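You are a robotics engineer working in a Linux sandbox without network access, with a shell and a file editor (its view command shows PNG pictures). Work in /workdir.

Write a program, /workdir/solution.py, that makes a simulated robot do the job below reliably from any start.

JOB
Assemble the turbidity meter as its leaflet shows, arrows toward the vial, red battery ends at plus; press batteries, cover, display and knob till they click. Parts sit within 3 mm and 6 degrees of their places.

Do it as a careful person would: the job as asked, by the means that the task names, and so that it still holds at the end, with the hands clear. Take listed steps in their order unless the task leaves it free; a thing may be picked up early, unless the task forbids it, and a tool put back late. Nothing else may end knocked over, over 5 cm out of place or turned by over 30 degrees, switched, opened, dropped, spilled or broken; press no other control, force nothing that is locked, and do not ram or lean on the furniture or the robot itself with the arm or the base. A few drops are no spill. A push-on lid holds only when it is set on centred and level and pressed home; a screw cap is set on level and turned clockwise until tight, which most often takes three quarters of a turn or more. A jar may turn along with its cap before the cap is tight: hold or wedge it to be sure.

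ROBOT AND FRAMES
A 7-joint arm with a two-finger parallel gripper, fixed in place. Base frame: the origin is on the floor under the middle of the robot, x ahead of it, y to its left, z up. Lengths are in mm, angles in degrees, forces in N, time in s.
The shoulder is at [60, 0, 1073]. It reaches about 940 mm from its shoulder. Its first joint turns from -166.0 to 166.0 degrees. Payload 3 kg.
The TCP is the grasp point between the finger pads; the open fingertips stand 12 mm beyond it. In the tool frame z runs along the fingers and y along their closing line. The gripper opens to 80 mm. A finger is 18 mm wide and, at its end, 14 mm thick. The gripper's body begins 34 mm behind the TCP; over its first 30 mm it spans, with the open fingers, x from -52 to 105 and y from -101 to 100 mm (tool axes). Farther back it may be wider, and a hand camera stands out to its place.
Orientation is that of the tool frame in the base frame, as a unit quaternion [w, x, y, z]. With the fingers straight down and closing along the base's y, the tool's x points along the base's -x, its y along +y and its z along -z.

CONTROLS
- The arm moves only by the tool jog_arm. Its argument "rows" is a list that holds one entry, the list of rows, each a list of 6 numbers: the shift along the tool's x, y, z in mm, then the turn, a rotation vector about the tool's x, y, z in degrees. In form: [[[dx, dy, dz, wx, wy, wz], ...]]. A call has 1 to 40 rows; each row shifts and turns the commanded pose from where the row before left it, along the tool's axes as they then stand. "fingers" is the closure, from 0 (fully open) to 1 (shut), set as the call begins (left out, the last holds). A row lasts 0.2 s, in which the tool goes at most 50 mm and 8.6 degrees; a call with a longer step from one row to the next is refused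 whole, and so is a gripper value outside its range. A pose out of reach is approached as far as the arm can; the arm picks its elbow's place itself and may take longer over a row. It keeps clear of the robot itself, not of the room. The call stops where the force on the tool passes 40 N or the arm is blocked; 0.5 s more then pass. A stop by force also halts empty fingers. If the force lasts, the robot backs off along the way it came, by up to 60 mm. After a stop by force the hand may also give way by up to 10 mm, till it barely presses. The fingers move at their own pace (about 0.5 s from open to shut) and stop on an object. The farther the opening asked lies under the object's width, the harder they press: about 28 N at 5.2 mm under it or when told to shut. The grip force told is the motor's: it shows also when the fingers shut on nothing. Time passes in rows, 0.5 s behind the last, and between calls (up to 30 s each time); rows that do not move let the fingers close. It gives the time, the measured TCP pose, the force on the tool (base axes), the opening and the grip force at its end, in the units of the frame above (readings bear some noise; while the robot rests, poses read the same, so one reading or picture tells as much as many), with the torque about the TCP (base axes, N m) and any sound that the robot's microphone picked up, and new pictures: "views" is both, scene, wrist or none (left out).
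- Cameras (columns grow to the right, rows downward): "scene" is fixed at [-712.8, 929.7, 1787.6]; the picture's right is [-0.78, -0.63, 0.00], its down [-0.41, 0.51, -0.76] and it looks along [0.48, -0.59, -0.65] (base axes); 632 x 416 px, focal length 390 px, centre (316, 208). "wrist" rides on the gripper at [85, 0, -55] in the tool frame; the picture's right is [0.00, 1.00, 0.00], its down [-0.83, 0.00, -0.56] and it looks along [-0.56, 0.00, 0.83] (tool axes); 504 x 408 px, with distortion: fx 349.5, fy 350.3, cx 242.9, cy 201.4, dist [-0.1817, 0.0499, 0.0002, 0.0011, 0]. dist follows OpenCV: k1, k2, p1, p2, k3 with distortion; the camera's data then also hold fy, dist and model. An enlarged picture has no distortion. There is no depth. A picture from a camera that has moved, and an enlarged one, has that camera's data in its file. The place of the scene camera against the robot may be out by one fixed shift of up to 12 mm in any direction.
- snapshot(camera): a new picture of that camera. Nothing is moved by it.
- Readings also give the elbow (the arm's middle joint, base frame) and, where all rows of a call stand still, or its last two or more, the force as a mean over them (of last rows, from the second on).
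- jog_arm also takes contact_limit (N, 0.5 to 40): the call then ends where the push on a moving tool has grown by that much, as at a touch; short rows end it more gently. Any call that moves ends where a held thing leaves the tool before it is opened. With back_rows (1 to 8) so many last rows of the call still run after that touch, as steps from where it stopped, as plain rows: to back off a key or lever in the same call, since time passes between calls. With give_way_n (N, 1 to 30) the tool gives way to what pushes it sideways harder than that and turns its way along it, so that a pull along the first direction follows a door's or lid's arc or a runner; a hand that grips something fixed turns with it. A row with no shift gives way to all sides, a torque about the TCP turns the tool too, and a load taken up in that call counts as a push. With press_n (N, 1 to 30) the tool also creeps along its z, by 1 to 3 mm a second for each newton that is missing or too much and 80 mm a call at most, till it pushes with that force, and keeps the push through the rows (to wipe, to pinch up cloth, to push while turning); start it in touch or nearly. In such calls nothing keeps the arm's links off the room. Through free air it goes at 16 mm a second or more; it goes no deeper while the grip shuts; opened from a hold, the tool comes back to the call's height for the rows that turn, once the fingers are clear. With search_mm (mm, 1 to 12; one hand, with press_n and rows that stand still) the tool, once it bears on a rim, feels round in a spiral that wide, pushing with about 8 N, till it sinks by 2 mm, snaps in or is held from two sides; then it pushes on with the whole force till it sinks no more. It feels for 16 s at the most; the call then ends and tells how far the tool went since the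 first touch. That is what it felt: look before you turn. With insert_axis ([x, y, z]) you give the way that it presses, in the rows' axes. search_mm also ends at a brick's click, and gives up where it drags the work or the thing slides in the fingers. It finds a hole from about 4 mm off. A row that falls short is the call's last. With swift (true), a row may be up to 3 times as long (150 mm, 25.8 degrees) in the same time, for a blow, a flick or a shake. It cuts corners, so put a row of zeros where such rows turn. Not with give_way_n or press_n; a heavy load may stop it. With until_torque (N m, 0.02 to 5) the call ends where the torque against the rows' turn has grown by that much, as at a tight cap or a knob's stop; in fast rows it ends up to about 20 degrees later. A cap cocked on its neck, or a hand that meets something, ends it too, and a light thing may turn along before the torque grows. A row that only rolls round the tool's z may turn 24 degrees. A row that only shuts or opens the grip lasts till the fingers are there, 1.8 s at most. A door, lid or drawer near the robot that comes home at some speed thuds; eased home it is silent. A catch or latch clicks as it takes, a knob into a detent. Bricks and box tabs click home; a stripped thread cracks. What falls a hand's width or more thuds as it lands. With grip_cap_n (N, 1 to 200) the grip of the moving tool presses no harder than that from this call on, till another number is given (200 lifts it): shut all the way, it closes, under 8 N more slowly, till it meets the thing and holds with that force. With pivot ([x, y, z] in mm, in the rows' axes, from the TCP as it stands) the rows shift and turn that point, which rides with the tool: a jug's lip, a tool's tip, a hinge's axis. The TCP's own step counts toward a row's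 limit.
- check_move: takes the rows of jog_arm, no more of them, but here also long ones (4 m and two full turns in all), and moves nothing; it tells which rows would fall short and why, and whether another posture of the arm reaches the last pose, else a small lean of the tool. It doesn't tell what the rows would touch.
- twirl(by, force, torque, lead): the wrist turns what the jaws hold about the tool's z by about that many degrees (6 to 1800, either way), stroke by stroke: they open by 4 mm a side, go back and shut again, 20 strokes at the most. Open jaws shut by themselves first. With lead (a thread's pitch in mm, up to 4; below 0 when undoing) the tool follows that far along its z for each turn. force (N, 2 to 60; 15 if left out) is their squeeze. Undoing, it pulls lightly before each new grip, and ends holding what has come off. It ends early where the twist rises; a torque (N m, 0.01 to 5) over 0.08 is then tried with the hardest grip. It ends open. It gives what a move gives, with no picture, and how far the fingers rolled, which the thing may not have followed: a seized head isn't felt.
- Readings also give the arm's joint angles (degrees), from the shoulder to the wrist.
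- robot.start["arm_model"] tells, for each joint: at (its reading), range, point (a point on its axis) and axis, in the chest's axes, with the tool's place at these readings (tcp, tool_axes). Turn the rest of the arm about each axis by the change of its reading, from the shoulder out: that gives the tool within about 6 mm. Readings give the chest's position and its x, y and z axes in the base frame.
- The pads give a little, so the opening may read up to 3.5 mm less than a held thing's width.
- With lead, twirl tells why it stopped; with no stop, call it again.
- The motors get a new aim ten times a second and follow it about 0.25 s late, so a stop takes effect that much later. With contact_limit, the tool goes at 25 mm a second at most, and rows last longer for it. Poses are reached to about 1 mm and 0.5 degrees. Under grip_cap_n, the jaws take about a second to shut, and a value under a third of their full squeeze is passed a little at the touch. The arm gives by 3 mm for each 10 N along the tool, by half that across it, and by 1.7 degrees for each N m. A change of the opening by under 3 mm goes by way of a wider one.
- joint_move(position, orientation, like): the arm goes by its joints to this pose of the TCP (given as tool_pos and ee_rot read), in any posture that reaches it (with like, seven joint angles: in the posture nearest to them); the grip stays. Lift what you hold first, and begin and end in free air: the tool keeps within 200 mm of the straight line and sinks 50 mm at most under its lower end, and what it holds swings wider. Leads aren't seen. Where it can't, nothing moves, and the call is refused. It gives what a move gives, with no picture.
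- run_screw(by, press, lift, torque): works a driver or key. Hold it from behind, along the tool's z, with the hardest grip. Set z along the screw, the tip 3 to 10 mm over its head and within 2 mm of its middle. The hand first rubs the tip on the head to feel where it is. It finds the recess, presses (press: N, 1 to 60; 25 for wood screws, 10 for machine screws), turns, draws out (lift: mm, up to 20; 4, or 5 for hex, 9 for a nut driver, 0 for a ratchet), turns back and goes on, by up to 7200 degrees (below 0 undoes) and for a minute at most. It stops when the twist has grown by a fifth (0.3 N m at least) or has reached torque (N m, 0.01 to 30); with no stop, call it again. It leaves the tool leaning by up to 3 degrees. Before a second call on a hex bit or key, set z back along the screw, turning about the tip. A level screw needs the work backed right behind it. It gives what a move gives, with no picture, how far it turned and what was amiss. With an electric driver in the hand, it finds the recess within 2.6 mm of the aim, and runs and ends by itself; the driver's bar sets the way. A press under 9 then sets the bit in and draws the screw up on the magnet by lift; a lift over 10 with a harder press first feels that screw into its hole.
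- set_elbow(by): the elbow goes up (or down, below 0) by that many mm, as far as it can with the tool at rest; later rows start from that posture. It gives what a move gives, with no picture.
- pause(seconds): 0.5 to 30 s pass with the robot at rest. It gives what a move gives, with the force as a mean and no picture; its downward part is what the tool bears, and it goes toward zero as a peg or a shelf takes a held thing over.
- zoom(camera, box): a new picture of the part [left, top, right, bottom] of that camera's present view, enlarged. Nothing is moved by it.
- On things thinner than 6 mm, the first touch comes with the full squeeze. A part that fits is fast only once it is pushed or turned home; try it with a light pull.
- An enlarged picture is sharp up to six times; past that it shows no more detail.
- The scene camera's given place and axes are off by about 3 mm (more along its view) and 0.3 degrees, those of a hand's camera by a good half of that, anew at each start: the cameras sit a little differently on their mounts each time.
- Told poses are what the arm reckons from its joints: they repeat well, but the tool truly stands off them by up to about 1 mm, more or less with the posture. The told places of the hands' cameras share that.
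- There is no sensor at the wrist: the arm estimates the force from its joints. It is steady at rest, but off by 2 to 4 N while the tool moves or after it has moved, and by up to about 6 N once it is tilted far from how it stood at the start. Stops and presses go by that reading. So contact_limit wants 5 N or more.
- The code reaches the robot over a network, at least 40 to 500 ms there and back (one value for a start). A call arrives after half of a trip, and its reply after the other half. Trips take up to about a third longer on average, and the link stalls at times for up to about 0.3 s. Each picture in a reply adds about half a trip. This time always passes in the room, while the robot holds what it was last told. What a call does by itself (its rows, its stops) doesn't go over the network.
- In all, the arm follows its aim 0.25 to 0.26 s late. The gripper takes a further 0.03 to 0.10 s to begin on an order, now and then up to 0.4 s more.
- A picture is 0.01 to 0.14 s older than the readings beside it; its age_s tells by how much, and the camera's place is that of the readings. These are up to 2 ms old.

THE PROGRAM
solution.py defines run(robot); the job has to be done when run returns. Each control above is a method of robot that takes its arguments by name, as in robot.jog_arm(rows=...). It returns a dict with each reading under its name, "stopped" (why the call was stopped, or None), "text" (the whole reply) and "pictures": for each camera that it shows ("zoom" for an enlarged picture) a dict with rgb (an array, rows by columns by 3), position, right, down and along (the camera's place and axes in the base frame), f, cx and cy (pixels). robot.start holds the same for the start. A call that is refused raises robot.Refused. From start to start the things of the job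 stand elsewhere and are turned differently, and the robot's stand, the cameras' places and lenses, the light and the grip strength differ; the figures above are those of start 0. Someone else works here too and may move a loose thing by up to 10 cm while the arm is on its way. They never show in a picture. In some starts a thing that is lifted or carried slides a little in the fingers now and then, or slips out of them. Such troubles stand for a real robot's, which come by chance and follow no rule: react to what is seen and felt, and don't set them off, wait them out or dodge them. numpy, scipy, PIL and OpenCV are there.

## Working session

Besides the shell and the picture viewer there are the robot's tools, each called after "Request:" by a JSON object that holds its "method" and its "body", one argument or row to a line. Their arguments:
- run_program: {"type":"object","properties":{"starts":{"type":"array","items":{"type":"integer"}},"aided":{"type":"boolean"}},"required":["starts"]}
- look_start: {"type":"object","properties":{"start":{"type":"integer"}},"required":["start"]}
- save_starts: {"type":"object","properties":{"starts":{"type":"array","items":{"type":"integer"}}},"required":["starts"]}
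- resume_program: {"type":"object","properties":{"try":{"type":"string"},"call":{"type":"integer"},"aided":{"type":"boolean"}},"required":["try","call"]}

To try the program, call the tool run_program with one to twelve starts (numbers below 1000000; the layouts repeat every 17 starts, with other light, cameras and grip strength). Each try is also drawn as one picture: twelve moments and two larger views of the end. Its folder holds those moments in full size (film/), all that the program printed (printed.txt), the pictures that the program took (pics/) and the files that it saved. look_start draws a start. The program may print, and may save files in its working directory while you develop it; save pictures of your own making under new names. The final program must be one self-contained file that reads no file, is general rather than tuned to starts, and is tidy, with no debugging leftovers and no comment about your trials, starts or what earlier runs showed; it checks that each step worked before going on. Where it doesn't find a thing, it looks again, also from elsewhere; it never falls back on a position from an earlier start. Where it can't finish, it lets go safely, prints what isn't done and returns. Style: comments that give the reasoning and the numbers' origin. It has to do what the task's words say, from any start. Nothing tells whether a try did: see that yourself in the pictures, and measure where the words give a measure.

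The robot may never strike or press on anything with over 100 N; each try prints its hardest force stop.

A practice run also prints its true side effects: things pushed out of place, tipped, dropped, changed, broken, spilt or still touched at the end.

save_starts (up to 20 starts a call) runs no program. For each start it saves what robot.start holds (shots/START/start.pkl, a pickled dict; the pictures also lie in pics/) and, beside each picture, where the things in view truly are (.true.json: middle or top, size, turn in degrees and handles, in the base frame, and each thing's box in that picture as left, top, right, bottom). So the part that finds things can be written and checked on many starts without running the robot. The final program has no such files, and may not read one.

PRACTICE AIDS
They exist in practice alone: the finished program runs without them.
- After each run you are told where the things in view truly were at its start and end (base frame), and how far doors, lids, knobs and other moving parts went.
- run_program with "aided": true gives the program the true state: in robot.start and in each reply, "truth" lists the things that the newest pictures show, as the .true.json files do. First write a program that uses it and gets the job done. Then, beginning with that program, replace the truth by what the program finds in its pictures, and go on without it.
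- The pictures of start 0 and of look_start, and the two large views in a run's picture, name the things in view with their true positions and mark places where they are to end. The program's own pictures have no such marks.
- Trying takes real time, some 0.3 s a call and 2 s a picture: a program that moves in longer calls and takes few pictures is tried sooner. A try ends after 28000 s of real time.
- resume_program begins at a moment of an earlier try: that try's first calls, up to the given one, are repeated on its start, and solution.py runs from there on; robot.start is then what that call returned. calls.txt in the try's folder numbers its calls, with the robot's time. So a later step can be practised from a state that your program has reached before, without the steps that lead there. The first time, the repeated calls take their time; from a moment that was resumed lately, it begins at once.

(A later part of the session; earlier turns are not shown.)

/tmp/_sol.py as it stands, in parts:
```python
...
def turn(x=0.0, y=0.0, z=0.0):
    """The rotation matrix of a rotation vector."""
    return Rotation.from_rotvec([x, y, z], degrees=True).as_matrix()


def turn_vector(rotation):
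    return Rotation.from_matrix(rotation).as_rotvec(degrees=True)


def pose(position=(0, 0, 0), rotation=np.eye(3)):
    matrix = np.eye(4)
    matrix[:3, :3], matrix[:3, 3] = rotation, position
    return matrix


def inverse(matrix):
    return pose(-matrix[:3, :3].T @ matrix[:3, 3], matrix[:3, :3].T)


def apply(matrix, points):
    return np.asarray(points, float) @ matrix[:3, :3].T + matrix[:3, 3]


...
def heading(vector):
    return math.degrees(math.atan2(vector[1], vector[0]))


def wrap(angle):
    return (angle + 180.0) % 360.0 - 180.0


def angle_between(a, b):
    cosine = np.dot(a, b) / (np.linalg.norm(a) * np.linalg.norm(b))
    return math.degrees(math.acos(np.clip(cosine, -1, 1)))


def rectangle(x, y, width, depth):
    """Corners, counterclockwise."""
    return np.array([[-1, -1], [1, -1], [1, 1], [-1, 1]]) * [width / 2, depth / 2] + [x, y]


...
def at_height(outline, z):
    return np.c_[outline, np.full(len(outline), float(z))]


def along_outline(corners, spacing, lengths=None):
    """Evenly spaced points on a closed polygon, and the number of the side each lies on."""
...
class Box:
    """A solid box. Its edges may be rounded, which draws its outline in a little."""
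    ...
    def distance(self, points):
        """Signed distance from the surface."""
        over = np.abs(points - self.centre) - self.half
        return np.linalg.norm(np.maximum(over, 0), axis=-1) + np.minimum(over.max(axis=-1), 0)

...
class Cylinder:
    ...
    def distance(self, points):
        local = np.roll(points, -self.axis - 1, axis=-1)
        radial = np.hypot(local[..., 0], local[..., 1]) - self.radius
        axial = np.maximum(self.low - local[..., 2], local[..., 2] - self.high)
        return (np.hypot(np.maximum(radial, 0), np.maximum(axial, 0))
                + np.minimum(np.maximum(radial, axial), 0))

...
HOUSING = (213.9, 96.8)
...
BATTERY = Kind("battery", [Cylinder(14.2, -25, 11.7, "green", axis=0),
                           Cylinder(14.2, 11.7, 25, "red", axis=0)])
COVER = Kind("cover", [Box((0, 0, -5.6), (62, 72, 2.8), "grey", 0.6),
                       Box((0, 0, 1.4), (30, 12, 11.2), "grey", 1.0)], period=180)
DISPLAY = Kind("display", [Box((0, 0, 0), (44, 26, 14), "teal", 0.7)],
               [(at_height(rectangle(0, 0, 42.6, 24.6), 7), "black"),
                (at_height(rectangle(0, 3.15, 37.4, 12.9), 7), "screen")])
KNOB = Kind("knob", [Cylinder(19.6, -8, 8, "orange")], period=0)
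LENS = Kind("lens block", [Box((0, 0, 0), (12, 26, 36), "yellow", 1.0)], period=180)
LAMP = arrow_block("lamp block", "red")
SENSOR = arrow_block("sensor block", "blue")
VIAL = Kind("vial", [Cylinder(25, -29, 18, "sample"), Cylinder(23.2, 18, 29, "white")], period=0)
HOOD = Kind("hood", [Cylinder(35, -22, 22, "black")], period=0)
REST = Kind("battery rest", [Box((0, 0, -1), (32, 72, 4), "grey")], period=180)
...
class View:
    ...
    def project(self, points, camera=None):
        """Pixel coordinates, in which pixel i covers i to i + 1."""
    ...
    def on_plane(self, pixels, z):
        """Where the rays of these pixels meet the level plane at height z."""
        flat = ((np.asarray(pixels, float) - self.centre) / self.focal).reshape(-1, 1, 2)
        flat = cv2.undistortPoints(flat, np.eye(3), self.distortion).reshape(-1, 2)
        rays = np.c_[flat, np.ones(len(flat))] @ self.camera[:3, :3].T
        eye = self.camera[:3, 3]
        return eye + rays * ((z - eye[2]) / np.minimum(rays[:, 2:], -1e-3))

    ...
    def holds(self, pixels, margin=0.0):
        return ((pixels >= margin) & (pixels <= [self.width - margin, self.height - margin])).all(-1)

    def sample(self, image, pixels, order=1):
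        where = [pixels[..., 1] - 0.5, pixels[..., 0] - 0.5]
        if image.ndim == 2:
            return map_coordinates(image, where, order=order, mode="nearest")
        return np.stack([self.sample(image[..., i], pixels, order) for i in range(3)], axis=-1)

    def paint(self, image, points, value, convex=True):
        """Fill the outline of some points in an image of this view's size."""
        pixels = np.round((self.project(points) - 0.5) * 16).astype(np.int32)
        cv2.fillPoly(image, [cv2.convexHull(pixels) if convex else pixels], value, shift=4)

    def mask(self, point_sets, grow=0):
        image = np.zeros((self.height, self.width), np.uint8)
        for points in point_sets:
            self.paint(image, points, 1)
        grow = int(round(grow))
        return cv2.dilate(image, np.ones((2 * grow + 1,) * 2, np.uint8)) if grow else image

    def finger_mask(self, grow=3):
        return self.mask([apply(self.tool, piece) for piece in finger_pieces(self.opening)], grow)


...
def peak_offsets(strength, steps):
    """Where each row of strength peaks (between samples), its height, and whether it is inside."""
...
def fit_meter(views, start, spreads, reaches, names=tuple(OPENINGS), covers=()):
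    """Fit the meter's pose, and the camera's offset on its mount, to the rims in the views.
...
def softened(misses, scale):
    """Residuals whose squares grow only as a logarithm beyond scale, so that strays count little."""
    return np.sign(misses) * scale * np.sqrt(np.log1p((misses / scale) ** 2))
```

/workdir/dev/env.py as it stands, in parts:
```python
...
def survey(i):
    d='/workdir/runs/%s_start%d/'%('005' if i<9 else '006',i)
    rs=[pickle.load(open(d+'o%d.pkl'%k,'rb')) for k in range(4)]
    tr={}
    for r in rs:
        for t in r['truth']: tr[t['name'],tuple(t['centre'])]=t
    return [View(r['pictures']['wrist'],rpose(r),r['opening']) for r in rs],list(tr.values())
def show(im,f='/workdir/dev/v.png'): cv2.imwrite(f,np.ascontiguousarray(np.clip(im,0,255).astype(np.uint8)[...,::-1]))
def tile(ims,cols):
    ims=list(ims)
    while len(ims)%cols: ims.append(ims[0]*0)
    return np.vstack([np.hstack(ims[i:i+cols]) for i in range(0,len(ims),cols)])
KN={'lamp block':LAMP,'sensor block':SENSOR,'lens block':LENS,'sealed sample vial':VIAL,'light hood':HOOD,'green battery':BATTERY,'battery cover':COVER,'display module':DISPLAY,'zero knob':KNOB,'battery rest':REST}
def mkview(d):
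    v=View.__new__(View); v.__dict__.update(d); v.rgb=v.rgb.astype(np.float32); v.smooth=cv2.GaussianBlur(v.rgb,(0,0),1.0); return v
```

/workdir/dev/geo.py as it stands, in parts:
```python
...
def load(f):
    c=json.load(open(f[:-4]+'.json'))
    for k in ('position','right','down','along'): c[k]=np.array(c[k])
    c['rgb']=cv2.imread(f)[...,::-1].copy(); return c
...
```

Request:
{"method": "run_program", "body": {
  "starts": [0,3,4,7,10]
}}

```text
start 0: the program ran to its end; ended at 49 s after 27 calls; force stops 0; side effects: none; picture: runs/010_start0/film.png
truly, at the start (base frame, mm): lamp block middle [658.0, 380.0, 758.0], turned -95.0 degrees; sensor block middle [367.0, 663.0, 758.0], turned -179.0 degrees; sensor block middle [422.0, 552.0, 758.0], turned -129.0 degrees; lens block middle [311.0, 573.0, 758.0], turned 133.0 degrees; sealed sample vial middle [720.0, 396.0, 769.0], turned -54.0 degrees; light hood middle [710.0, 195.0, 762.0], turned 179.0 degrees; green battery middle [733.0, 330.0, 747.0], turned 97.0 degrees; green battery middle [752.0, 277.0, 747.0], turned 35.0 degrees; battery cover middle [608.0, 324.0, 747.0], turned 28.0 degrees; display module middle [428.0, 725.0, 747.0], turned -156.0 degrees; zero knob middle [530.0, 390.0, 748.0], turned -82.0 degrees
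truly, at the end (base frame, mm): lamp block middle [658.0, 380.0, 758.0], turned -95.0 degrees; sensor block middle [367.0, 663.0, 758.0], turned -179.0 degrees; sensor block middle [422.0, 552.0, 758.0], turned -129.0 degrees; lens block middle [311.0, 573.0, 758.0], turned 133.0 degrees; sealed sample vial middle [720.0, 396.0, 769.0], turned -54.0 degrees; light hood middle [710.0, 195.0, 762.0], turned 179.0 degrees; green battery middle [733.0, 330.0, 747.0], turned 97.0 degrees; green battery middle [752.0, 277.0, 747.0], turned 35.0 degrees; battery cover middle [608.0, 324.0, 747.0], turned 28.0 degrees; display module middle [428.0, 725.0, 747.0], turned -156.0 degrees; zero knob middle [530.0, 390.0, 748.0], turned -82.0 degrees; battery rest middle [685.0, 282.0, 743.0], turned -45.0 degrees; leaflet middle [704.0, 604.0, 873.0], turned -46.0 degrees
0.58 0.9

start 3: the program ran to its end; ended at 47 s after 27 calls; force stops 0; side effects: none; picture: runs/010_start3/film.png
truly, at the start (base frame, mm): lamp block middle [696.0, 328.0, 758.0], turned 37.0 degrees; sensor block middle [706.0, 137.0, 758.0], turned -125.0 degrees; sensor block middle [628.0, 280.0, 758.0], turned -16.0 degrees; lens block middle [666.0, -53.0, 758.0], turned -102.0 degrees; sealed sample vial middle [810.0, -122.0, 769.0], turned -125.0 degrees; light hood middle [648.0, 94.0, 762.0], turned -2.0 degrees; green battery middle [665.0, -281.0, 747.0], turned 0.0 degrees; green battery middle [633.0, -312.0, 747.0], turned -3.0 degrees; battery cover middle [711.0, -164.0, 747.0], turned -3.0 degrees; display module middle [646.0, 169.0, 747.0], turned -28.0 degrees; battery rest middle [684.0, -235.0, 743.0], turned -90.0 degrees
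truly, at the end (base frame, mm): lamp block middle [696.0, 328.0, 758.0], turned 37.0 degrees; sensor block middle [706.0, 137.0, 758.0], turned -125.0 degrees; sensor block middle [628.0, 280.0, 758.0], turned -16.0 degrees; lens block middle [666.0, -53.0, 758.0], turned -102.0 degrees; sealed sample vial middle [810.0, -122.0, 769.0], turned -125.0 degrees; light hood middle [648.0, 94.0, 762.0], turned -2.0 degrees; green battery middle [665.0, -281.0, 747.0], turned 0.0 degrees; green battery middle [633.0, -312.0, 747.0], turned -3.0 degrees; battery cover middle [711.0, -164.0, 747.0], turned -3.0 degrees; display module middle [646.0, 169.0, 747.0], turned -28.0 degrees; battery rest middle [684.0, -235.0, 743.0], turned -90.0 degrees; leaflet middle [941.0, -4.0, 873.0], turned -90.0 degrees
0.56 0.89

start 4: the program ran to its end; ended at 46 s after 27 calls; force stops 0; side effects: none; picture: runs/010_start4/film.png
truly, at the start (base frame, mm): lamp block middle [307.0, 546.0, 758.0], turned -80.0 degrees; sensor block middle [320.0, 600.0, 758.0], turned -142.0 degrees; sensor block middle [217.0, 724.0, 758.0], turned 145.0 degrees; lens block middle [283.0, 789.0, 758.0], turned 141.0 degrees; sealed sample vial middle [533.0, 416.0, 769.0], turned -137.0 degrees; light hood middle [419.0, 455.0, 762.0], turned -81.0 degrees; green battery middle [710.0, 327.0, 747.0], turned 48.0 degrees; green battery middle [450.0, 370.0, 747.0], turned -69.0 degrees; battery cover middle [635.0, 404.0, 747.0], turned -13.0 degrees; display module middle [293.0, 648.0, 747.0], turned 41.0 degrees
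truly, at the end (base frame, mm): lamp block middle [307.0, 546.0, 758.0], turned -80.0 degrees; sensor block middle [320.0, 600.0, 758.0], turned -142.0 degrees; sensor block middle [217.0, 724.0, 758.0], turned 145.0 degrees; lens block middle [283.0, 789.0, 758.0], turned 141.0 degrees; sealed sample vial middle [533.0, 416.0, 769.0], turned -137.0 degrees; light hood middle [419.0, 455.0, 762.0], turned -81.0 degrees; green battery middle [710.0, 327.0, 747.0], turned 48.0 degrees; green battery middle [450.0, 370.0, 747.0], turned -69.0 degrees; battery cover middle [635.0, 404.0, 747.0], turned -13.0 degrees; display module middle [293.0, 648.0, 747.0], turned 41.0 degrees; battery rest middle [579.0, 317.0, 743.0], turned -45.0 degrees; leaflet middle [590.0, 675.0, 873.0], turned -45.0 degrees
0.66 0.92

start 7: the program ran to its end; ended at 45 s after 25 calls; force stops 0; side effects: none; picture: runs/010_start7/film.png
truly, at the start (base frame, mm): lamp block middle [342.0, 582.0, 758.0], turned 175.0 degrees; sensor block middle [247.0, 571.0, 758.0], turned 155.0 degrees; sensor block middle [253.0, 693.0, 758.0], turned -161.0 degrees; lens block middle [328.0, 486.0, 758.0], turned -124.0 degrees; sealed sample vial middle [587.0, 390.0, 769.0], turned -163.0 degrees; light hood middle [786.0, 415.0, 762.0], turned -89.0 degrees; green battery middle [629.0, 233.0, 747.0], turned 3.0 degrees; green battery middle [540.0, 271.0, 747.0], turned -157.0 degrees; battery cover middle [497.0, 370.0, 747.0], turned 64.0 degrees; display module middle [404.0, 463.0, 747.0], turned 8.0 degrees; zero knob middle [762.0, 468.0, 748.0], turned -155.0 degrees; leaflet middle [595.0, 665.0, 873.0], turned -46.0 degrees; battery rest middle [617.0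, 312.0, 743.0], turned -55.0 degrees
truly, at the end (base frame, mm): lamp block middle [342.0, 582.0, 758.0], turned 175.0 degrees; sensor block middle [247.0, 571.0, 758.0], turned 155.0 degrees; sensor block middle [253.0, 693.0, 758.0], turned -161.0 degrees; lens block middle [328.0, 486.0, 758.0], turned -124.0 degrees; sealed sample vial middle [587.0, 390.0, 769.0], turned -163.0 degrees; light hood middle [786.0, 415.0, 762.0], turned -89.0 degrees; green battery middle [629.0, 233.0, 747.0], turned 3.0 degrees; green battery middle [540.0, 271.0, 747.0], turned -157.0 degrees; battery cover middle [497.0, 370.0, 747.0], turned 64.0 degrees; display module middle [404.0, 463.0, 747.0], turned 8.0 degrees; zero knob middle [762.0, 468.0, 748.0], turned -155.0 degrees; battery rest middle [617.0, 312.0, 743.0], turned -55.0 degrees
0.91

start 10: the program ran to its end; ended at 48 s after 27 calls; force stops 0; side effects: none; picture: runs/010_start10/film.png
truly, at the start (base frame, mm): lamp block middle [338.0, 538.0, 758.0], turned 66.0 degrees; sensor block middle [358.0, 371.0, 758.0], turned -132.0 degrees; sensor block middle [437.0, 494.0, 758.0], turned -56.0 degrees; lens block middle [372.0, 688.0, 758.0], turned 165.0 degrees; sealed sample vial middle [697.0, 292.0, 769.0], turned -51.0 degrees; light hood middle [444.0, 310.0, 762.0], turned -168.0 degrees; green battery middle [749.0, 274.0, 747.0], turned 42.0 degrees; display module middle [355.0, 484.0, 747.0], turned 21.0 degrees; zero knob middle [275.0, 506.0, 748.0], turned -53.0 degrees
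truly, at the end (base frame, mm): lamp block middle [338.0, 538.0, 758.0], turned 66.0 degrees; sensor block middle [358.0, 371.0, 758.0], turned -132.0 degrees; sensor block middle [437.0, 494.0, 758.0], turned -56.0 degrees; lens block middle [372.0, 688.0, 758.0], turned 165.0 degrees; sealed sample vial middle [697.0, 292.0, 769.0], turned -51.0 degrees; light hood middle [444.0, 310.0, 762.0], turned -168.0 degrees; green battery middle [666.0, 93.0, 747.0], turned -1.0 degrees; green battery middle [749.0, 274.0, 747.0], turned 42.0 degrees; battery cover middle [572.0, 228.0, 747.0], turned -157.0 degrees; display module middle [355.0, 484.0, 747.0], turned 21.0 degrees; battery rest middle [650.0, 176.0, 743.0], turned -45.0 degrees; leaflet middle [661.0, 534.0, 873.0], turned -45.0 degrees
0.6 0.91
```

```bash
cd /workdir; cat > dev/t.py <<'E'
from env import *
out={}
for i in (0,3,4,7,10):
    M,ds=pickle.load(open('runs/010_start%d/cal.pkl'%i,'rb'));vs=[mkview(d) for d in ds]
    for sel in ([0,1,2,3],[0,1,2,3,4,5]):
        M2,mount,e,n=fit_meter([vs[k] for k in sel],M,(10,10,10,5,1.7,.2),(6,3,1.5,.8))
        print(i,M2[:3,3],round(heading(M2[:3,0]),2),mount[:3,3],turn_vector(mount[:3,:3]),round(e,3),n)
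    out[i]=M2,mount
    o=[]
    for v in vs[:6]:
        v.camera=v.told@mount
        M3,_,e,n=fit_meter([v],M2,(3,3,3,2,.001,.001),(1.5,.8))
        o.append('%s %.2f'%(apply(inverse(M2),M3[:3,3]).round(1),e))
    print('   ',' '.join(o))
pickle.dump(out,open('dev/cal10.pkl','wb'))
E
python3 dev/t.py
```

```text
0 [570.84 517.79 763.81] -44.86 [-0.49 -2.28 -1.2 ] [-0.1   0.14  0.12] 0.072 1563
0 [570.87 517.82 765.04] -45.0 [-0.43 -1.68 -2.11] [-0.11  0.1   0.24] 0.069 2411
    [ 0.1 -0.1  0. ] 0.05 [ 0.   0.1 -0.1] 0.06 [ 0.  -0.1 -0. ] 0.05 [-0.1 -0.2 -0.4] 0.05 [-0.  0.  0.] 0.04 [ 0.   0.2 -0. ] 0.05
3 [767.29  10.47 762.11] -89.81 [-0.87 -0.32 -0.6 ] [-0.12  0.07  0.07] 0.122 1562
3 [767.32  10.48 764.8 ] -89.99 [-0.42  0.98 -2.84] [-0.17 -0.08  0.19] 0.117 2412
    [ 0.1 -0.1 -0.2] 0.10 [-0.   0.1 -0.2] 0.10 [ 0.3 -0.   0.1] 0.10 [-0.1  0.   0.2] 0.09 [-0.   0.   0.1] 0.08 [-0.1  0.6 -0.3] 0.12
4 [466.43 552.79 762.47] -44.84 [ 1.5  -0.37 -1.1 ] [ 0.04  0.08 -0.  ] 0.092 1532
4 [466.44 552.86 764.23] -44.99 [ 1.71  0.73 -2.61] [ 0.08 -0.02  0.14] 0.084 2385
    [ 0.2 -0.   0.2] 0.06 [-0.2 -0.2  0.1] 0.04 [ 0.  -0.1  0. ] 0.05 [ 0.  -0.  -0.2] 0.05 [ 0.   0.1 -0.1] 0.05 [-0.1  0.6  0.1] 0.05
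7 [500.18 514.27 767.14] -45.1 [-1.   -0.46 -0.52] [-0.07 -0.1  -0.05] 0.08 1559
7 [500.23 514.27 764.97] -45.01 [-1.37 -1.67  1.26] [-0.05  0.02 -0.1 ] 0.081 2411
    [-0.2 -0.1 -0.2] 0.07 [ 0.   0.  -0.1] 0.05 [ 0.1 -0.  -0. ] 0.05 [-0.2  0.1  0.3] 0.03 [-0.1  0.2 -0.3] 0.05 [ 0.1  0.4 -0.1] 0.07
10 [537.64 409.34 762.65] -44.7 [-0.51 -2.   -1.61] [ 0.05 -0.03  0.  ] 0.074 1550
10 [537.73 409.3  765.16] -44.82 [-0.36 -0.36 -3.53] [ 0.14 -0.09  0.1 ] 0.096 2401
    [-0.1 -0.  -0.2] 0.07 [ 0.3 -0.  -0.1] 0.05 [ 0.  -0.1 -0.1] 0.06 [-0.2 -0.  -0.3] 0.05 [-0.   0.1 -0.1] 0.04 [0.1 0.5 0.1] 0.06
```

```bash
cd /workdir; cat > dev/t.py <<'E'
from env import *
ms=pickle.load(open('dev/meters.pkl','rb'))
rng=np.random.default_rng(0)
data={}
def add(k,a): data.setdefault(k,[]).append(a)
whites=[]
for i in range(17):
    vs,tr=survey(i);M,mount=ms[i]
    v=vs[0]
    g=at_height(np.stack(np.meshgrid(np.arange(-100,101,5.),[-42,-38,-34,-30]),-1).reshape(-1,2),0)
    white=np.median(v.sample(v.smooth,v.project(apply(M,g))),0);whites.append(white)
    for v in vs[:3]:
        fm=v.finger_mask(6)>0;im=v.smooth/white
        allm=np.zeros(fm.shape,np.uint8)
        for t in tr:
            if t['name'] not in KN: continue
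            k=KN[t['name']];T=pose(t['centre'],turn(z=t['yaw']))
            allm|=v.mask([apply(T,k.vertices)],6)
            if not v.holds(v.project(T[:3,3]),20):continue
            lab=np.zeros(fm.shape,np.uint8);names=[]
            for s in k.solids: names.append(s.colour);v.paint(lab,apply(T,s.vertices),len(names))
            for m,c in k.marks: names.append(c);v.paint(lab,apply(T,m),len(names),False)
            for j,c in enumerate(names):
                mk=cv2.erode((lab==j+1).astype(np.uint8),np.ones((5,5),np.uint8))>0
                if (mk&~fm).any(): add(c+':'+k.name[:4],im[mk&~fm])
        for name,rs in (('mat',[(-190,-40,130,170),(190,-40,130,170),(0,-100,400,60)]),('wood',[(350,-20,50,200),(-350,-20,50,200)])):
            mk=(v.mask([apply(M,at_height(rectangle(*r),-25)) for r in rs])>0)&~fm&(allm==0)
            a=im[mk]
            if len(a): add(name,a[rng.integers(0,len(a),600)])
print(np.array(whites).round().T)
pickle.dump(data,open('dev/col.pkl','wb'))
for k,a in sorted(data.items()):
    a=np.vstack(a).astype(np.float32);h=cv2.cvtColor(a[None],cv2.COLOR_RGB2HSV)[0]
    hue=h[:,0] if not k.startswith('red') else wrap(h[:,0])
    q=[2,15,50,85,98]
    print('%-12s'%k,len(a),'H',np.percentile(hue,q).round(),'S',np.percentile(h[:,1],q),'V',np.percentile(h[:,2],q))
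E
python3 dev/t.py
```

```text
[[201. 174. 223. 223. 237. 254. 254. 187. 212. 165. 175. 205. 242. 190. 198. 175. 128.]
 [194. 168. 206. 208. 220. 245. 254. 166. 205. 154. 166. 197. 231. 177. 192. 169. 126.]
 [183. 155. 186. 189. 191. 223. 253. 143. 188. 127. 147. 179. 209. 156. 177. 154. 112.]]
black:disp   1754 H [ 31.  85. 194. 221. 267.] S [0.01 0.04 0.09 0.19 0.27] V [0.13 0.2  0.32 0.55 0.73]
black:hood   28979 H [ 13.  28. 223. 251. 338.] S [0.02 0.04 0.08 0.15 0.36] V [0.08 0.11 0.18 0.26 0.35]
blue:sens    16534 H [219. 221. 222. 223. 236.] S [0.19 0.51 0.65 0.7  0.74] V [0.23 0.32 0.44 0.68 0.96]
green:batt   12016 H [ 75. 125. 138. 143. 153.] S [0.28 0.39 0.48 0.53 0.58] V [0.18 0.21 0.39 0.51 0.67]
grey:batt    43256 H [ 19. 210. 223. 234. 321.] S [0.01 0.04 0.11 0.16 0.23] V [0.11 0.17 0.29 0.43 0.63]
grey:cove    90623 H [  7. 215. 218. 221. 233.] S [0.03 0.16 0.19 0.21 0.23] V [0.19 0.33 0.46 0.55 0.63]
mat          30600 H [ 48. 207. 210. 213. 216.] S [0.05 0.14 0.17 0.19 0.23] V [0.33 0.54 0.77 0.89 1.27]
orange:knob  5883 H [ 15.  21.  23.  24. 221.] S [0.06 0.59 0.74 0.79 0.84] V [0.38 0.53 0.82 1.   1.49]
red:batt     4528 H [ -9.   0.   4.  14. 129.] S [0.25 0.5  0.7  0.79 0.85] V [0.26 0.34 0.53 0.73 0.89]
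red:lamp     8585 H [-21.  -2.   0.   3.   9.] S [0.14 0.46 0.62 0.68 0.74] V [0.24 0.32 0.45 0.74 0.97]
sample:vial  9195 H [ 38.  42.  50.  87. 209.] S [0.02 0.06 0.14 0.21 0.32] V [0.27 0.32 0.38 0.47 0.59]
screen:disp  4428 H [ 62. 103. 121. 133. 155.] S [0.09 0.1  0.11 0.15 0.21] V [0.42 0.59 0.79 0.9  1.08]
teal:disp    466 H [144. 152. 174. 188. 197.] S [0.21 0.27 0.35 0.43 0.51] V [0.18 0.22 0.26 0.31 0.38]
white:lamp   296 H [  1.   5. 306. 355. 360.] S [0.02 0.04 0.09 0.3  0.64] V [0.58 0.66 0.93 1.13 1.3 ]
white:sens   558 H [ 20. 221. 224. 229. 320.] S [0.01 0.04 0.12 0.27 0.56] V [0.49 0.56 0.91 1.21 1.39]
white:vial   9261 H [ 19. 138. 221. 236. 320.] S [0.   0.02 0.04 0.06 0.12] V [0.52 0.65 0.92 1.07 1.42]
wood         30600 H [19. 28. 30. 32. 33.] S [0.07 0.27 0.4  0.46 0.54] V [0.29 0.45 0.67 0.84 1.09]
yellow:lens  9137 H [40. 43. 46. 47. 72.] S [0.1  0.54 0.71 0.77 0.84] V [0.26 0.43 0.64 0.96 1.31]
```

```bash
cd /workdir; cat > src/50_parts.py <<'E'

# ---------------------------------------------------------------------------------------------
# Finding and measuring parts
# ---------------------------------------------------------------------------------------------

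# Hue, saturation and brightness of each colour, with the housing's cream taken as white. A range
# is (none below, full from, full to, none above); brightness has to allow for the hand's shadow.
ANY = (-2, -1, 999, 1000)
COLOURS = {
    "red": ((-28, -14, 9, 16), (0.30, 0.45, 2, 3), ANY),
    "orange": ((10, 16, 27, 33), (0.54, 0.66, 2, 3), (0.15, 0.25, 9, 10)),
    "yellow": ((34, 39, 54, 66), (0.38, 0.52, 2, 3), ANY),
    "green": ((85, 110, 152, 166), (0.22, 0.35, 2, 3), ANY),
    "teal": ((125, 145, 188, 203), (0.14, 0.26, 2, 3), (-1, 0, 0.55, 0.8)),
    "blue": ((205, 214, 236, 255), (0.32, 0.46, 2, 3), ANY),
    "screen": ((55, 80, 155, 180), (0.03, 0.07, 0.3, 0.42), (0.2, 0.33, 9, 10)),
    "sample": ((15, 30, 100, 170), (0.0, 0.04, 0.42, 0.55), (0.08, 0.15, 0.6, 0.8)),
    "grey": (ANY, (-1, 0, 0.30, 0.42), (0.06, 0.12, 0.7, 0.95)),
    "black": (ANY, (-1, 0, 0.40, 0.60), (-1, 0, 0.3, 0.45)),
    "white": (ANY, (-1, 0, 0.14, 0.26), (0.25, 0.42, 9, 10)),
}
DARK, PLAIN = ("grey", "black", "sample"), ("grey", "black", "sample", "white")


def ramp(value, low, high):
    return np.clip((value - low) / (high - low), 0, 1)


def housing_white(views, meter):
    """The colour of the housing's top; pixels that are burnt out give only its brightness."""
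    strip = np.stack(np.meshgrid(np.arange(-100, 30, 3.0), [-44, -40, -36, -32]), -1).reshape(-1, 2)
    front = np.c_[np.arange(-100, 100, 3.0), np.tile([-HOUSING[1] / 2, -3], (67, 1))]
    seen = []
    for view in views:
        faces_camera = apply(inverse(meter), view.camera[:3, 3])[1] < -100
        points = np.vstack([at_height(strip, 0), front[:len(front) * faces_camera]])
        pixels = view.project(apply(meter, points))
        clear = view.holds(pixels, 2) & (view.sample(view.finger_mask(6), pixels, 0) == 0)
        seen.append(view.sample(view.smooth, pixels[clear]))
    seen = np.vstack(seen)
    brightest = seen.max(axis=1)
    usable = seen[brightest <= max(245, np.percentile(brightest, 5))]
    tint = np.median(usable / usable.max(axis=1, keepdims=True), axis=0)
    return (tint * np.percentile(brightest, 80)).astype(np.float32)


class Scan:
    """A view made ready for finding parts in it.

    covers are the vertices of things in front of which nothing is sought.
    """

    def __init__(self, view, white, covers=(), fingers=True):
        self.view = view
        balanced = view.smooth / white
        self.hsv = cv2.cvtColor(balanced, cv2.COLOR_RGB2HSV)
        # In logarithms a shadow shifts brightness alone. Tints differ less than brightness does,
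        # but are steadier, so they count threefold.
        logs = np.log(balanced + 0.05)
        self.shade = logs.mean(axis=2)
        self.looks = logs * 3 - self.shade[..., None] * (3 - 3 ** -0.5)
        self.hidden = view.mask(covers) | (view.finger_mask() if fingers else 0)
        self.known = {}

    def colour(self, name):
        """How well each pixel fits a colour, from 0 to 1."""
        if name not in self.known:
            fit = np.ones(self.shade.shape, np.float32)
            for channel, (a, b, c, d) in enumerate(COLOURS[name]):
                value = self.hsv[..., channel]
                if channel == 0 and ANY[0] != a < 0:
                    value = wrap(value)
                fit *= ramp(value, a, b) * ramp(value, d, c)
            self.known[name] = fit
        return self.known[name]

    def border(self, name, inner, outer):
        """How much each pair of pixels looks like the two sides of that colour's border.

        Gives that and whether the pair can be seen at all.
        """
        def index(pixels):
            return (np.clip(pixels[..., 1], 0, self.view.height - 1).astype(int),
                    np.clip(pixels[..., 0], 0, self.view.width - 1).astype(int))

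        a, b = index(inner), index(outer)
        seen = self.view.holds(inner, 1) & self.view.holds(outer, 1) & (self.hidden[a] == 0)
        fit = self.colour(name)
        if name in PLAIN:
            seen &= self.hidden[b] == 0
            value = fit[a] * ramp(np.linalg.norm(self.looks[a] - self.looks[b], axis=-1), 0.08, 0.22)
            if name in DARK:
                value *= ramp(self.shade[b] - self.shade[a], -0.15, 0.05)
        else:
            value = fit[a] * (1 - 0.8 * fit[b])
        return value * seen, seen


def outline(view, kind, where, spacing, marks=False):
    """Points along the part's outline in this view, for each colour that it has.

    Yields the colour, the points in the part's frame, their pixels and the outward normals.
    """
    shapes = []
    for solid in kind.solids:
        pixels = view.project(apply(where, solid.vertices)).astype(np.float32)
        hull = cv2.convexHull(pixels, returnPoints=False)[:, 0]
        shapes.append((solid.colour, solid.vertices[hull], pixels[hull]))
    hulls = [pixels for _, _, pixels in shapes]
    if marks and angle_between(where[:3, 2], view.camera[:3, 3] - where[:3, 3]) < 72:
        shapes += [(colour, corners[::-1], view.project(apply(where, corners[::-1])))
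                   for corners, colour in kind.marks[-1:]]
    scale = view.scale(where[:3, 3])
    for number, (colour, corners, pixels) in enumerate(shapes):
        sides = np.roll(pixels, -1, axis=0) - pixels
        lengths = np.linalg.norm(sides, axis=1) + 1e-6
        points, side = along_outline(corners, spacing * scale, lengths)
        normals = (np.c_[sides[:, 1], -sides[:, 0]] / lengths[:, None])[side]
        on = view.project(apply(where, points))
        keep = np.ones(len(on), bool)
        for other, hull in enumerate(hulls):
            if other != number < len(hulls):        # where two solids overlap there is no outline
                keep &= [cv2.pointPolygonTest(hull, (u, v), False) < 0
                         for u, v in on + normals * scale]
        if keep.any():
            yield colour, points[keep], on[keep], normals[keep]


def support(scan, kind, where, gap, shifts=np.zeros((1, 2)), spacing=4.0):
    """The share of the part's outline that the picture bears out, for each shift in pixels.

    Each side of the outline is sampled gap mm from it. An outline of which less than 60 % can
    be seen counts as lacking the rest.
    """
    gap = max(gap * scan.view.scale(where[:3, 3]), 1.8)
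    total, seen, count = 0.0, 0.0, 0
    for colour, _, pixels, normals in outline(scan.view, kind, where, spacing):
        on = pixels[None] + shifts[:, None]
        if kind is DISPLAY:
            value, visible = display_border(scan, on - gap * normals, on + gap * normals)
        else:
            value, visible = scan.border(colour, on - gap * normals, on + gap * normals)
        total, seen, count = total + value.sum(1), seen + visible.sum(1), count + len(pixels)
    return total / np.maximum(seen, 0.6 * count)


def display_border(scan, inner, outer):
    """The display's green case shows only at its sides; its top is black almost to the rim."""
    (teal, _), (black, seen) = (scan.border(name, inner, outer) for name in ("teal", "black"))
    return np.maximum(teal, black) * seen, seen


def filling(scan, kind, where):
    """How well the colours inside the outline agree: the worst of the part's colours."""
    view = scan.view
    labels = np.zeros(scan.shade.shape, np.uint8)
    eye = apply(inverse(where), view.camera[:3, 3])
    names = []
    for solid in sorted(kind.solids, key=lambda solid: -solid.distance(eye)):
        names.append(solid.colour)
        view.paint(labels, apply(where, solid.vertices), len(names))
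    if eye[2] > kind.size[2] / 2 + 0.25 * np.linalg.norm(eye):
        for corners, colour in kind.marks:
            names.append(colour)
            view.paint(labels, apply(where, corners), len(names), convex=False)
    labels[scan.hidden > 0] = 0
    shares = [scan.colour(name)[labels == number].mean() for number, name in enumerate(names, 1)
              if name != "teal" and (labels == number).sum() > 20]
    return min(shares, default=0.0)


def rating(scan, kind, where):
    """From 0 to 1, how well a fitted part agrees with the picture; true parts reach 0.7 or more."""
    return float(support(scan, kind, where, 1.2, spacing=2.0)[0]
                 * ramp(filling(scan, kind, where), 0.15, 0.55))


def fit_part(scans, kind, start, axes, spreads, reaches, prior=None):
    """Fit a part's pose to its outline and marks.

    The pose may leave prior (else start) by about spreads: three shifts along the columns of
    axes, and three turns about them. reaches are the distances searched, in mm, round by round.
    """
    prior = start if prior is None else prior
    spreads = np.array(spreads, float)
    x = np.r_[(start[:3, 3] - prior[:3, 3]) @ axes,
              turn_vector(start[:3, :3] @ prior[:3, :3].T) @ axes] / spreads

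    def unpack(x):
        x = x * spreads
        return pose(prior[:3, 3] + axes @ x[:3], turn(*axes @ x[3:]) @ prior[:3, :3])

    def misses(x, found):
        where = unpack(x)
        return np.concatenate([((view.project(apply(where, points)) - pixels) * normals).sum(1)
                               / view.scale(where[:3, 3]) for view, points, pixels, normals in found])

    for reach in reaches:
        found = [(scan.view, *edge) for scan in scans
                 for edge in find_borders(scan, kind, unpack(x), reach)]
        if sum(len(points) for _, points, _, _ in found) < 8:
            break
        soft = max(reach / 5, 0.15)
        x = least_squares(lambda x: np.r_[softened(misses(x, found), soft) / 0.4, x], x,
                          max_nfev=8).x
    return unpack(x)


def find_borders(scan, kind, where, reach):
    """For points on the outline, the nearest clear border of the right colour along the normal."""
    view = scan.view
    scale = view.scale(where[:3, 3])
    span, gap = max(reach * scale, 2.5), max(0.7 * scale, 2.0)
    steps = np.linspace(-span, span, 2 * math.ceil(span / 0.7) + 1)
    for colour, points, pixels, normals in outline(view, kind, where, 1.3, marks=True):
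        line = pixels[:, None] + steps[None, :, None] * normals[:, None]
        inner, outer = line - gap * normals[:, None], line + gap * normals[:, None]
        likely, seen = (display_border(scan, inner, outer) if colour == "teal"
                        else scan.border(colour, inner, outer))
        # The steepest change of the picture's own values marks the border without bias.
        slope = np.linalg.norm(np.gradient(view.sample(view.smooth, line), steps, axis=1), axis=2)
        slope = cv2.GaussianBlur(slope, (7, 1), 1.2)
        likely = cv2.dilate(likely.astype(np.float32), np.ones((1, 3), np.uint8))
        offset, height, inside = peak_offsets(slope * likely * (1 - 0.4 * (steps / span) ** 2), steps)
        good = inside & (likely.max(axis=1) > 0.4) & (seen.mean(axis=1) > 0.7) & (height > 0.8)
        if good.any():
            yield points[good], (pixels + offset[:, None] * normals)[good], normals[good]


def read_direction(scan, kind, where):
    """Turn a fitted part so that the mark on its top lies as in the picture.

    Gives the pose and by how much that reading beats the next best (a correlation).
    """
    if not kind.marks or angle_between(where[:3, 2], scan.view.camera[:3, 3] - where[:3, 3]) > 72:
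        return where, 0.0
    corners = kind.marks[-1][0]
    lines = [np.arange(-half + 1.5, half - 1.4, 0.7) for half in kind.size[:2] / 2]
    grid = np.stack(np.meshgrid(*lines), axis=-1).reshape(-1, 2)
    mark = np.array([cv2.pointPolygonTest(corners[:, :2].astype(np.float32), (x, y), False) > 0
                     for x, y in grid], float)
    readings = []
    for quarter in range(0, 4, 1 if kind.size[0] == kind.size[1] else 2):
        turned = where @ pose(rotation=turn(z=90 * quarter))
        pixels = scan.view.project(apply(turned, at_height(grid, corners[0, 2])))
        light = scan.view.sample(scan.view.smooth, pixels).min(axis=1)
        readings.append((np.nan_to_num(np.corrcoef(light, mark)[0, 1]), turned))
    readings.sort(key=lambda reading: -reading[0])
    return readings[0][1], readings[0][0] - readings[1][0]


def resting(kind, rotation, x, y, floor):
    """The pose of a part that is turned so and rests on a level floor."""
    return pose((x, y, floor - (kind.vertices @ rotation.T)[:, 2].min()), rotation)


def outline_period(kind, rotation):
    """The turn about the upright after which a resting part's outline looks the same."""
    if kind is BATTERY or (kind is VIAL and abs(rotation[2, 2]) < 0.5):
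        return 360
    if kind.period == 0 and abs(rotation[2, 2]) > 0.5:
        return 1
    extent = np.ptp(kind.vertices @ rotation.T, axis=0)
    return 90 if abs(extent[0] - extent[1]) < 1 else 180


def seek(scan, kind, floor, cells, rotations=(np.eye(3),)):
    """Look for parts of a kind that rest on a floor, in square cells 40 mm wide.

    Gives (rating, pose) for the likeliest few, best first.
    """
    view = scan.view
    telling = {BATTERY: "green", DISPLAY: "screen", VIAL: "white"}.get(kind, kind.solids[0].colour)
    cell = np.stack(np.meshgrid(*[np.arange(-20, 20.1, 2.5)] * 2, [0.0]), axis=-1).reshape(-1, 3)
    plain = scan.colour(telling) * (scan.hidden == 0)
    if telling in DARK:         # darker than what lies round it, which shadows are by less
        reach = int(95 * view.scale(view.on_plane([view.centre], floor)[0]) / 4) | 1
        small = cv2.morphologyEx(scan.shade[::4, ::4], cv2.MORPH_CLOSE, np.ones((reach, reach)))
        plain = plain * (cv2.resize(small, plain.shape[::-1]) - scan.shade > 0.15)
    guesses = []
    for (x, y), rotation in itertools.product(cells, rotations):
        middle = resting(kind, rotation, x, y, floor)[:3, 3]
        places = middle + cell
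        pixels = view.project(places)
        probes = view.project(places + rotation @ [0, 0, 24 * (kind is VIAL)])
        near = cv2.dilate((view.sample(plain, probes, 0) * view.holds(probes)).reshape(17, 17),
                          np.ones((7, 7), np.uint8)).ravel() > 0.5
        if not near.any():
            continue
        shifts = (pixels - view.project(middle))[near]
        best = (0.0, None)
        for yaw in range(0, outline_period(kind, rotation), 10 if max(kind.size) > 40 else 15):
            where = pose(middle, turn(z=yaw) @ rotation)
            scores = support(scan, kind, where, 3.0, shifts, max(kind.size) / 7)
            if scores.max() > best[0]:
                best = (scores.max(), pose(places[near][scores.argmax()], where[:3, :3]))
        guesses.append(best)
    found, tried = [], []
    for score, where in sorted(guesses, key=lambda guess: -guess[0]):
        if score < 0.35 or len(tried) >= 5:
            break
        if all(np.linalg.norm(where[:3, 3] - other[:3, 3]) > 8 or len(rotations) > 1 for other in tried):
            tried.append(where)
            where = fit_part([scan], kind, where, np.eye(3), (5, 5, 0.3, 0.1, 0.1, 10), (4, 2.5))
            where = read_direction(scan, kind, where)[0]
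            found.append((rating(scan, kind, where), where))
    return sorted(found, key=lambda item: -item[0])

E
cat >> dev/env.py <<'E'
def draw(im,view,kind,T,col=(0,255,0),s=1):
    for c,_,px,n in outline(view,kind,T,1.5,True):
        for u,v in px*s:
            if 0<=u<im.shape[1] and 0<=v<im.shape[0]: im[int(v),int(u)]=col
def housing_pts(M): return apply(M,Box((0,0,-12.5),(*HOUSING,25)).vertices)
E
cat > dev/t.py <<'E'
from env import *
cal=pickle.load(open('dev/cal10.pkl','rb'))
kinds=[BATTERY,COVER,DISPLAY,KNOB,LENS,LAMP,SENSOR,VIAL,HOOD,REST]
ims=[]
for i in (0,3,7):
    _,tr=survey(i)
    _,ds=pickle.load(open('runs/010_start%d/cal.pkl'%i,'rb'));vs=[mkview(d) for d in ds];M,mount=cal[i]
    for v in vs: v.camera=v.told@mount
    white=housing_white(vs[:6],M)
    lf=[t for t in tr if t['name']=='leaflet'][0];L=pose(lf['centre'],turn(z=lf['yaw']))
    lp=apply(L,[[sx*210,y,z] for sx in(-1,1) for y,z in((-96,-133),(90,133))])
    cells=apply(M,at_height(np.stack(np.meshgrid(np.arange(-420,421,40.),np.arange(-190,171,40.)),-1).reshape(-1,2),-25))
    res={k:[] for k in kinds};t0=time.time()
    for v in vs[6:]:
        sc=Scan(v,white,[housing_pts(M),lp]);im=v.rgb.copy()
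        cs=cells[v.holds(v.project(cells),-10)][:,:2]
        for k in kinds:
            for r,T in seek(sc,k,M[2,3]-25,cs):
                d=[(np.linalg.norm(T[:2,3]-t['centre'][:2]),wrap(heading(T[:3,0])-t['yaw'])) for t in tr if KN.get(t['name']) is k]
                d=min(d) if d else (99,0)
                if k.period: da=(d[1]+k.period/2)%k.period-k.period/2
                else: da=0
                res[k].append((r,d[0],da))
                if r>.5: draw(im,v,k,T)
        ims.append(im)
    print(i,white,round(time.time()-t0,1))
    for k in kinds: print('  ',k.name,'true',['%.2f/%.1f/%.0f'%a for a in res[k] if a[1]<6],'false',np.round(sorted([a[0] for a in res[k] if a[1]>=6])[::-1][:3],2))
show(tile([a[::-1,::-1] for a in ims[:8]],4))
E
python3 dev/t.py
```

```text
0 [216.17 203.17 182.77] 13.4
   battery true ['0.84/0.5/-1', '0.17/4.3/14', '0.85/1.3/-0', '0.80/0.7/-0', '0.31/4.6/7'] false [0.]
   cover true ['0.86/1.4/-0', '0.97/0.9/-0'] false [0.86 0.53 0.52]
   display true ['0.60/2.4/0', '0.70/2.8/0'] false [0.1 0.  0. ]
   knob true ['0.31/1.8/0', '0.71/2.6/0'] false []
   lens block true ['0.71/1.9/-1', '0.80/2.3/-0'] false [0.35 0.25]
   lamp block true ['0.90/2.0/0', '0.81/2.5/1'] false [0.]
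   sensor block true ['0.98/1.3/0', '0.77/1.1/1', '0.73/1.0/2', '0.98/1.4/1', '0.67/1.9/-0', '0.19/5.6/178'] false [0.13 0.02 0.  ]
   vial true ['0.08/4.1/0'] false [0.26 0.23 0.23]
   hood true ['0.95/1.8/0'] false [0.51 0.48 0.48]
   battery rest true ['1.00/1.4/0', '0.96/1.4/-0'] false [0.63 0.62 0.57]
3 [183.76 168.53 149.39] 10.9
   battery true ['0.82/2.7/-0', '0.81/1.8/0'] false []
   cover true ['0.94/3.2/0', '1.00/2.7/0'] false [0.87 0.49 0.48]
   display true ['0.11/2.2/-0', '0.07/4.6/-0', '0.92/2.0/-0'] false [0.26 0.   0.  ]
   knob true ['0.16/2.3/0', '0.32/2.8/0'] false []
   lens block true ['0.48/2.4/-3', '0.80/1.5/1'] false [0.37 0.27]
   lamp block true ['0.98/2.0/-1'] false [0.]
   sensor block true ['0.99/2.3/0', '0.78/2.7/-1', '0.56/3.5/-96', '0.94/2.5/-1'] false [0.19]
   vial true ['0.08/3.0/0', '0.11/1.7/0'] false [0.47 0.19 0.19]
   hood true ['1.00/2.6/0', '0.65/1.9/0'] false [0.52 0.41 0.36]
   battery rest true ['1.00/2.5/0', '0.98/2.4/0'] false [0.66 0.65 0.65]
7 [214.   184.52 151.57] 13.0
   battery true ['0.81/2.0/-0', '0.93/1.9/-1', '0.83/2.6/0'] false [0. 0.]
   cover true ['0.87/2.3/-0', '0.53/0.6/-0', '0.97/2.5/-0'] false [0.61 0.52 0.52]
   display true ['1.00/1.7/-0', '0.93/1.5/0'] false [0.24 0.1  0.  ]
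   knob true [] false []
   lens block true ['0.57/2.2/2', '0.44/2.8/2', '0.81/2.1/0'] false []
   lamp block true ['0.85/2.1/0', '0.99/1.7/-1'] false []
   sensor block true ['0.98/2.0/0', '0.91/2.0/-0', '1.00/1.9/0'] false [0.]
   vial true ['0.39/1.3/0', '0.30/1.6/0'] false [0.26 0.24 0.23]
   hood true ['0.39/1.8/0', '0.52/1.5/0'] false [0.45 0.4  0.33]
   battery rest true ['1.00/1.8/0', '1.00/2.4/0'] false [0.74 0.67 0.67]
```

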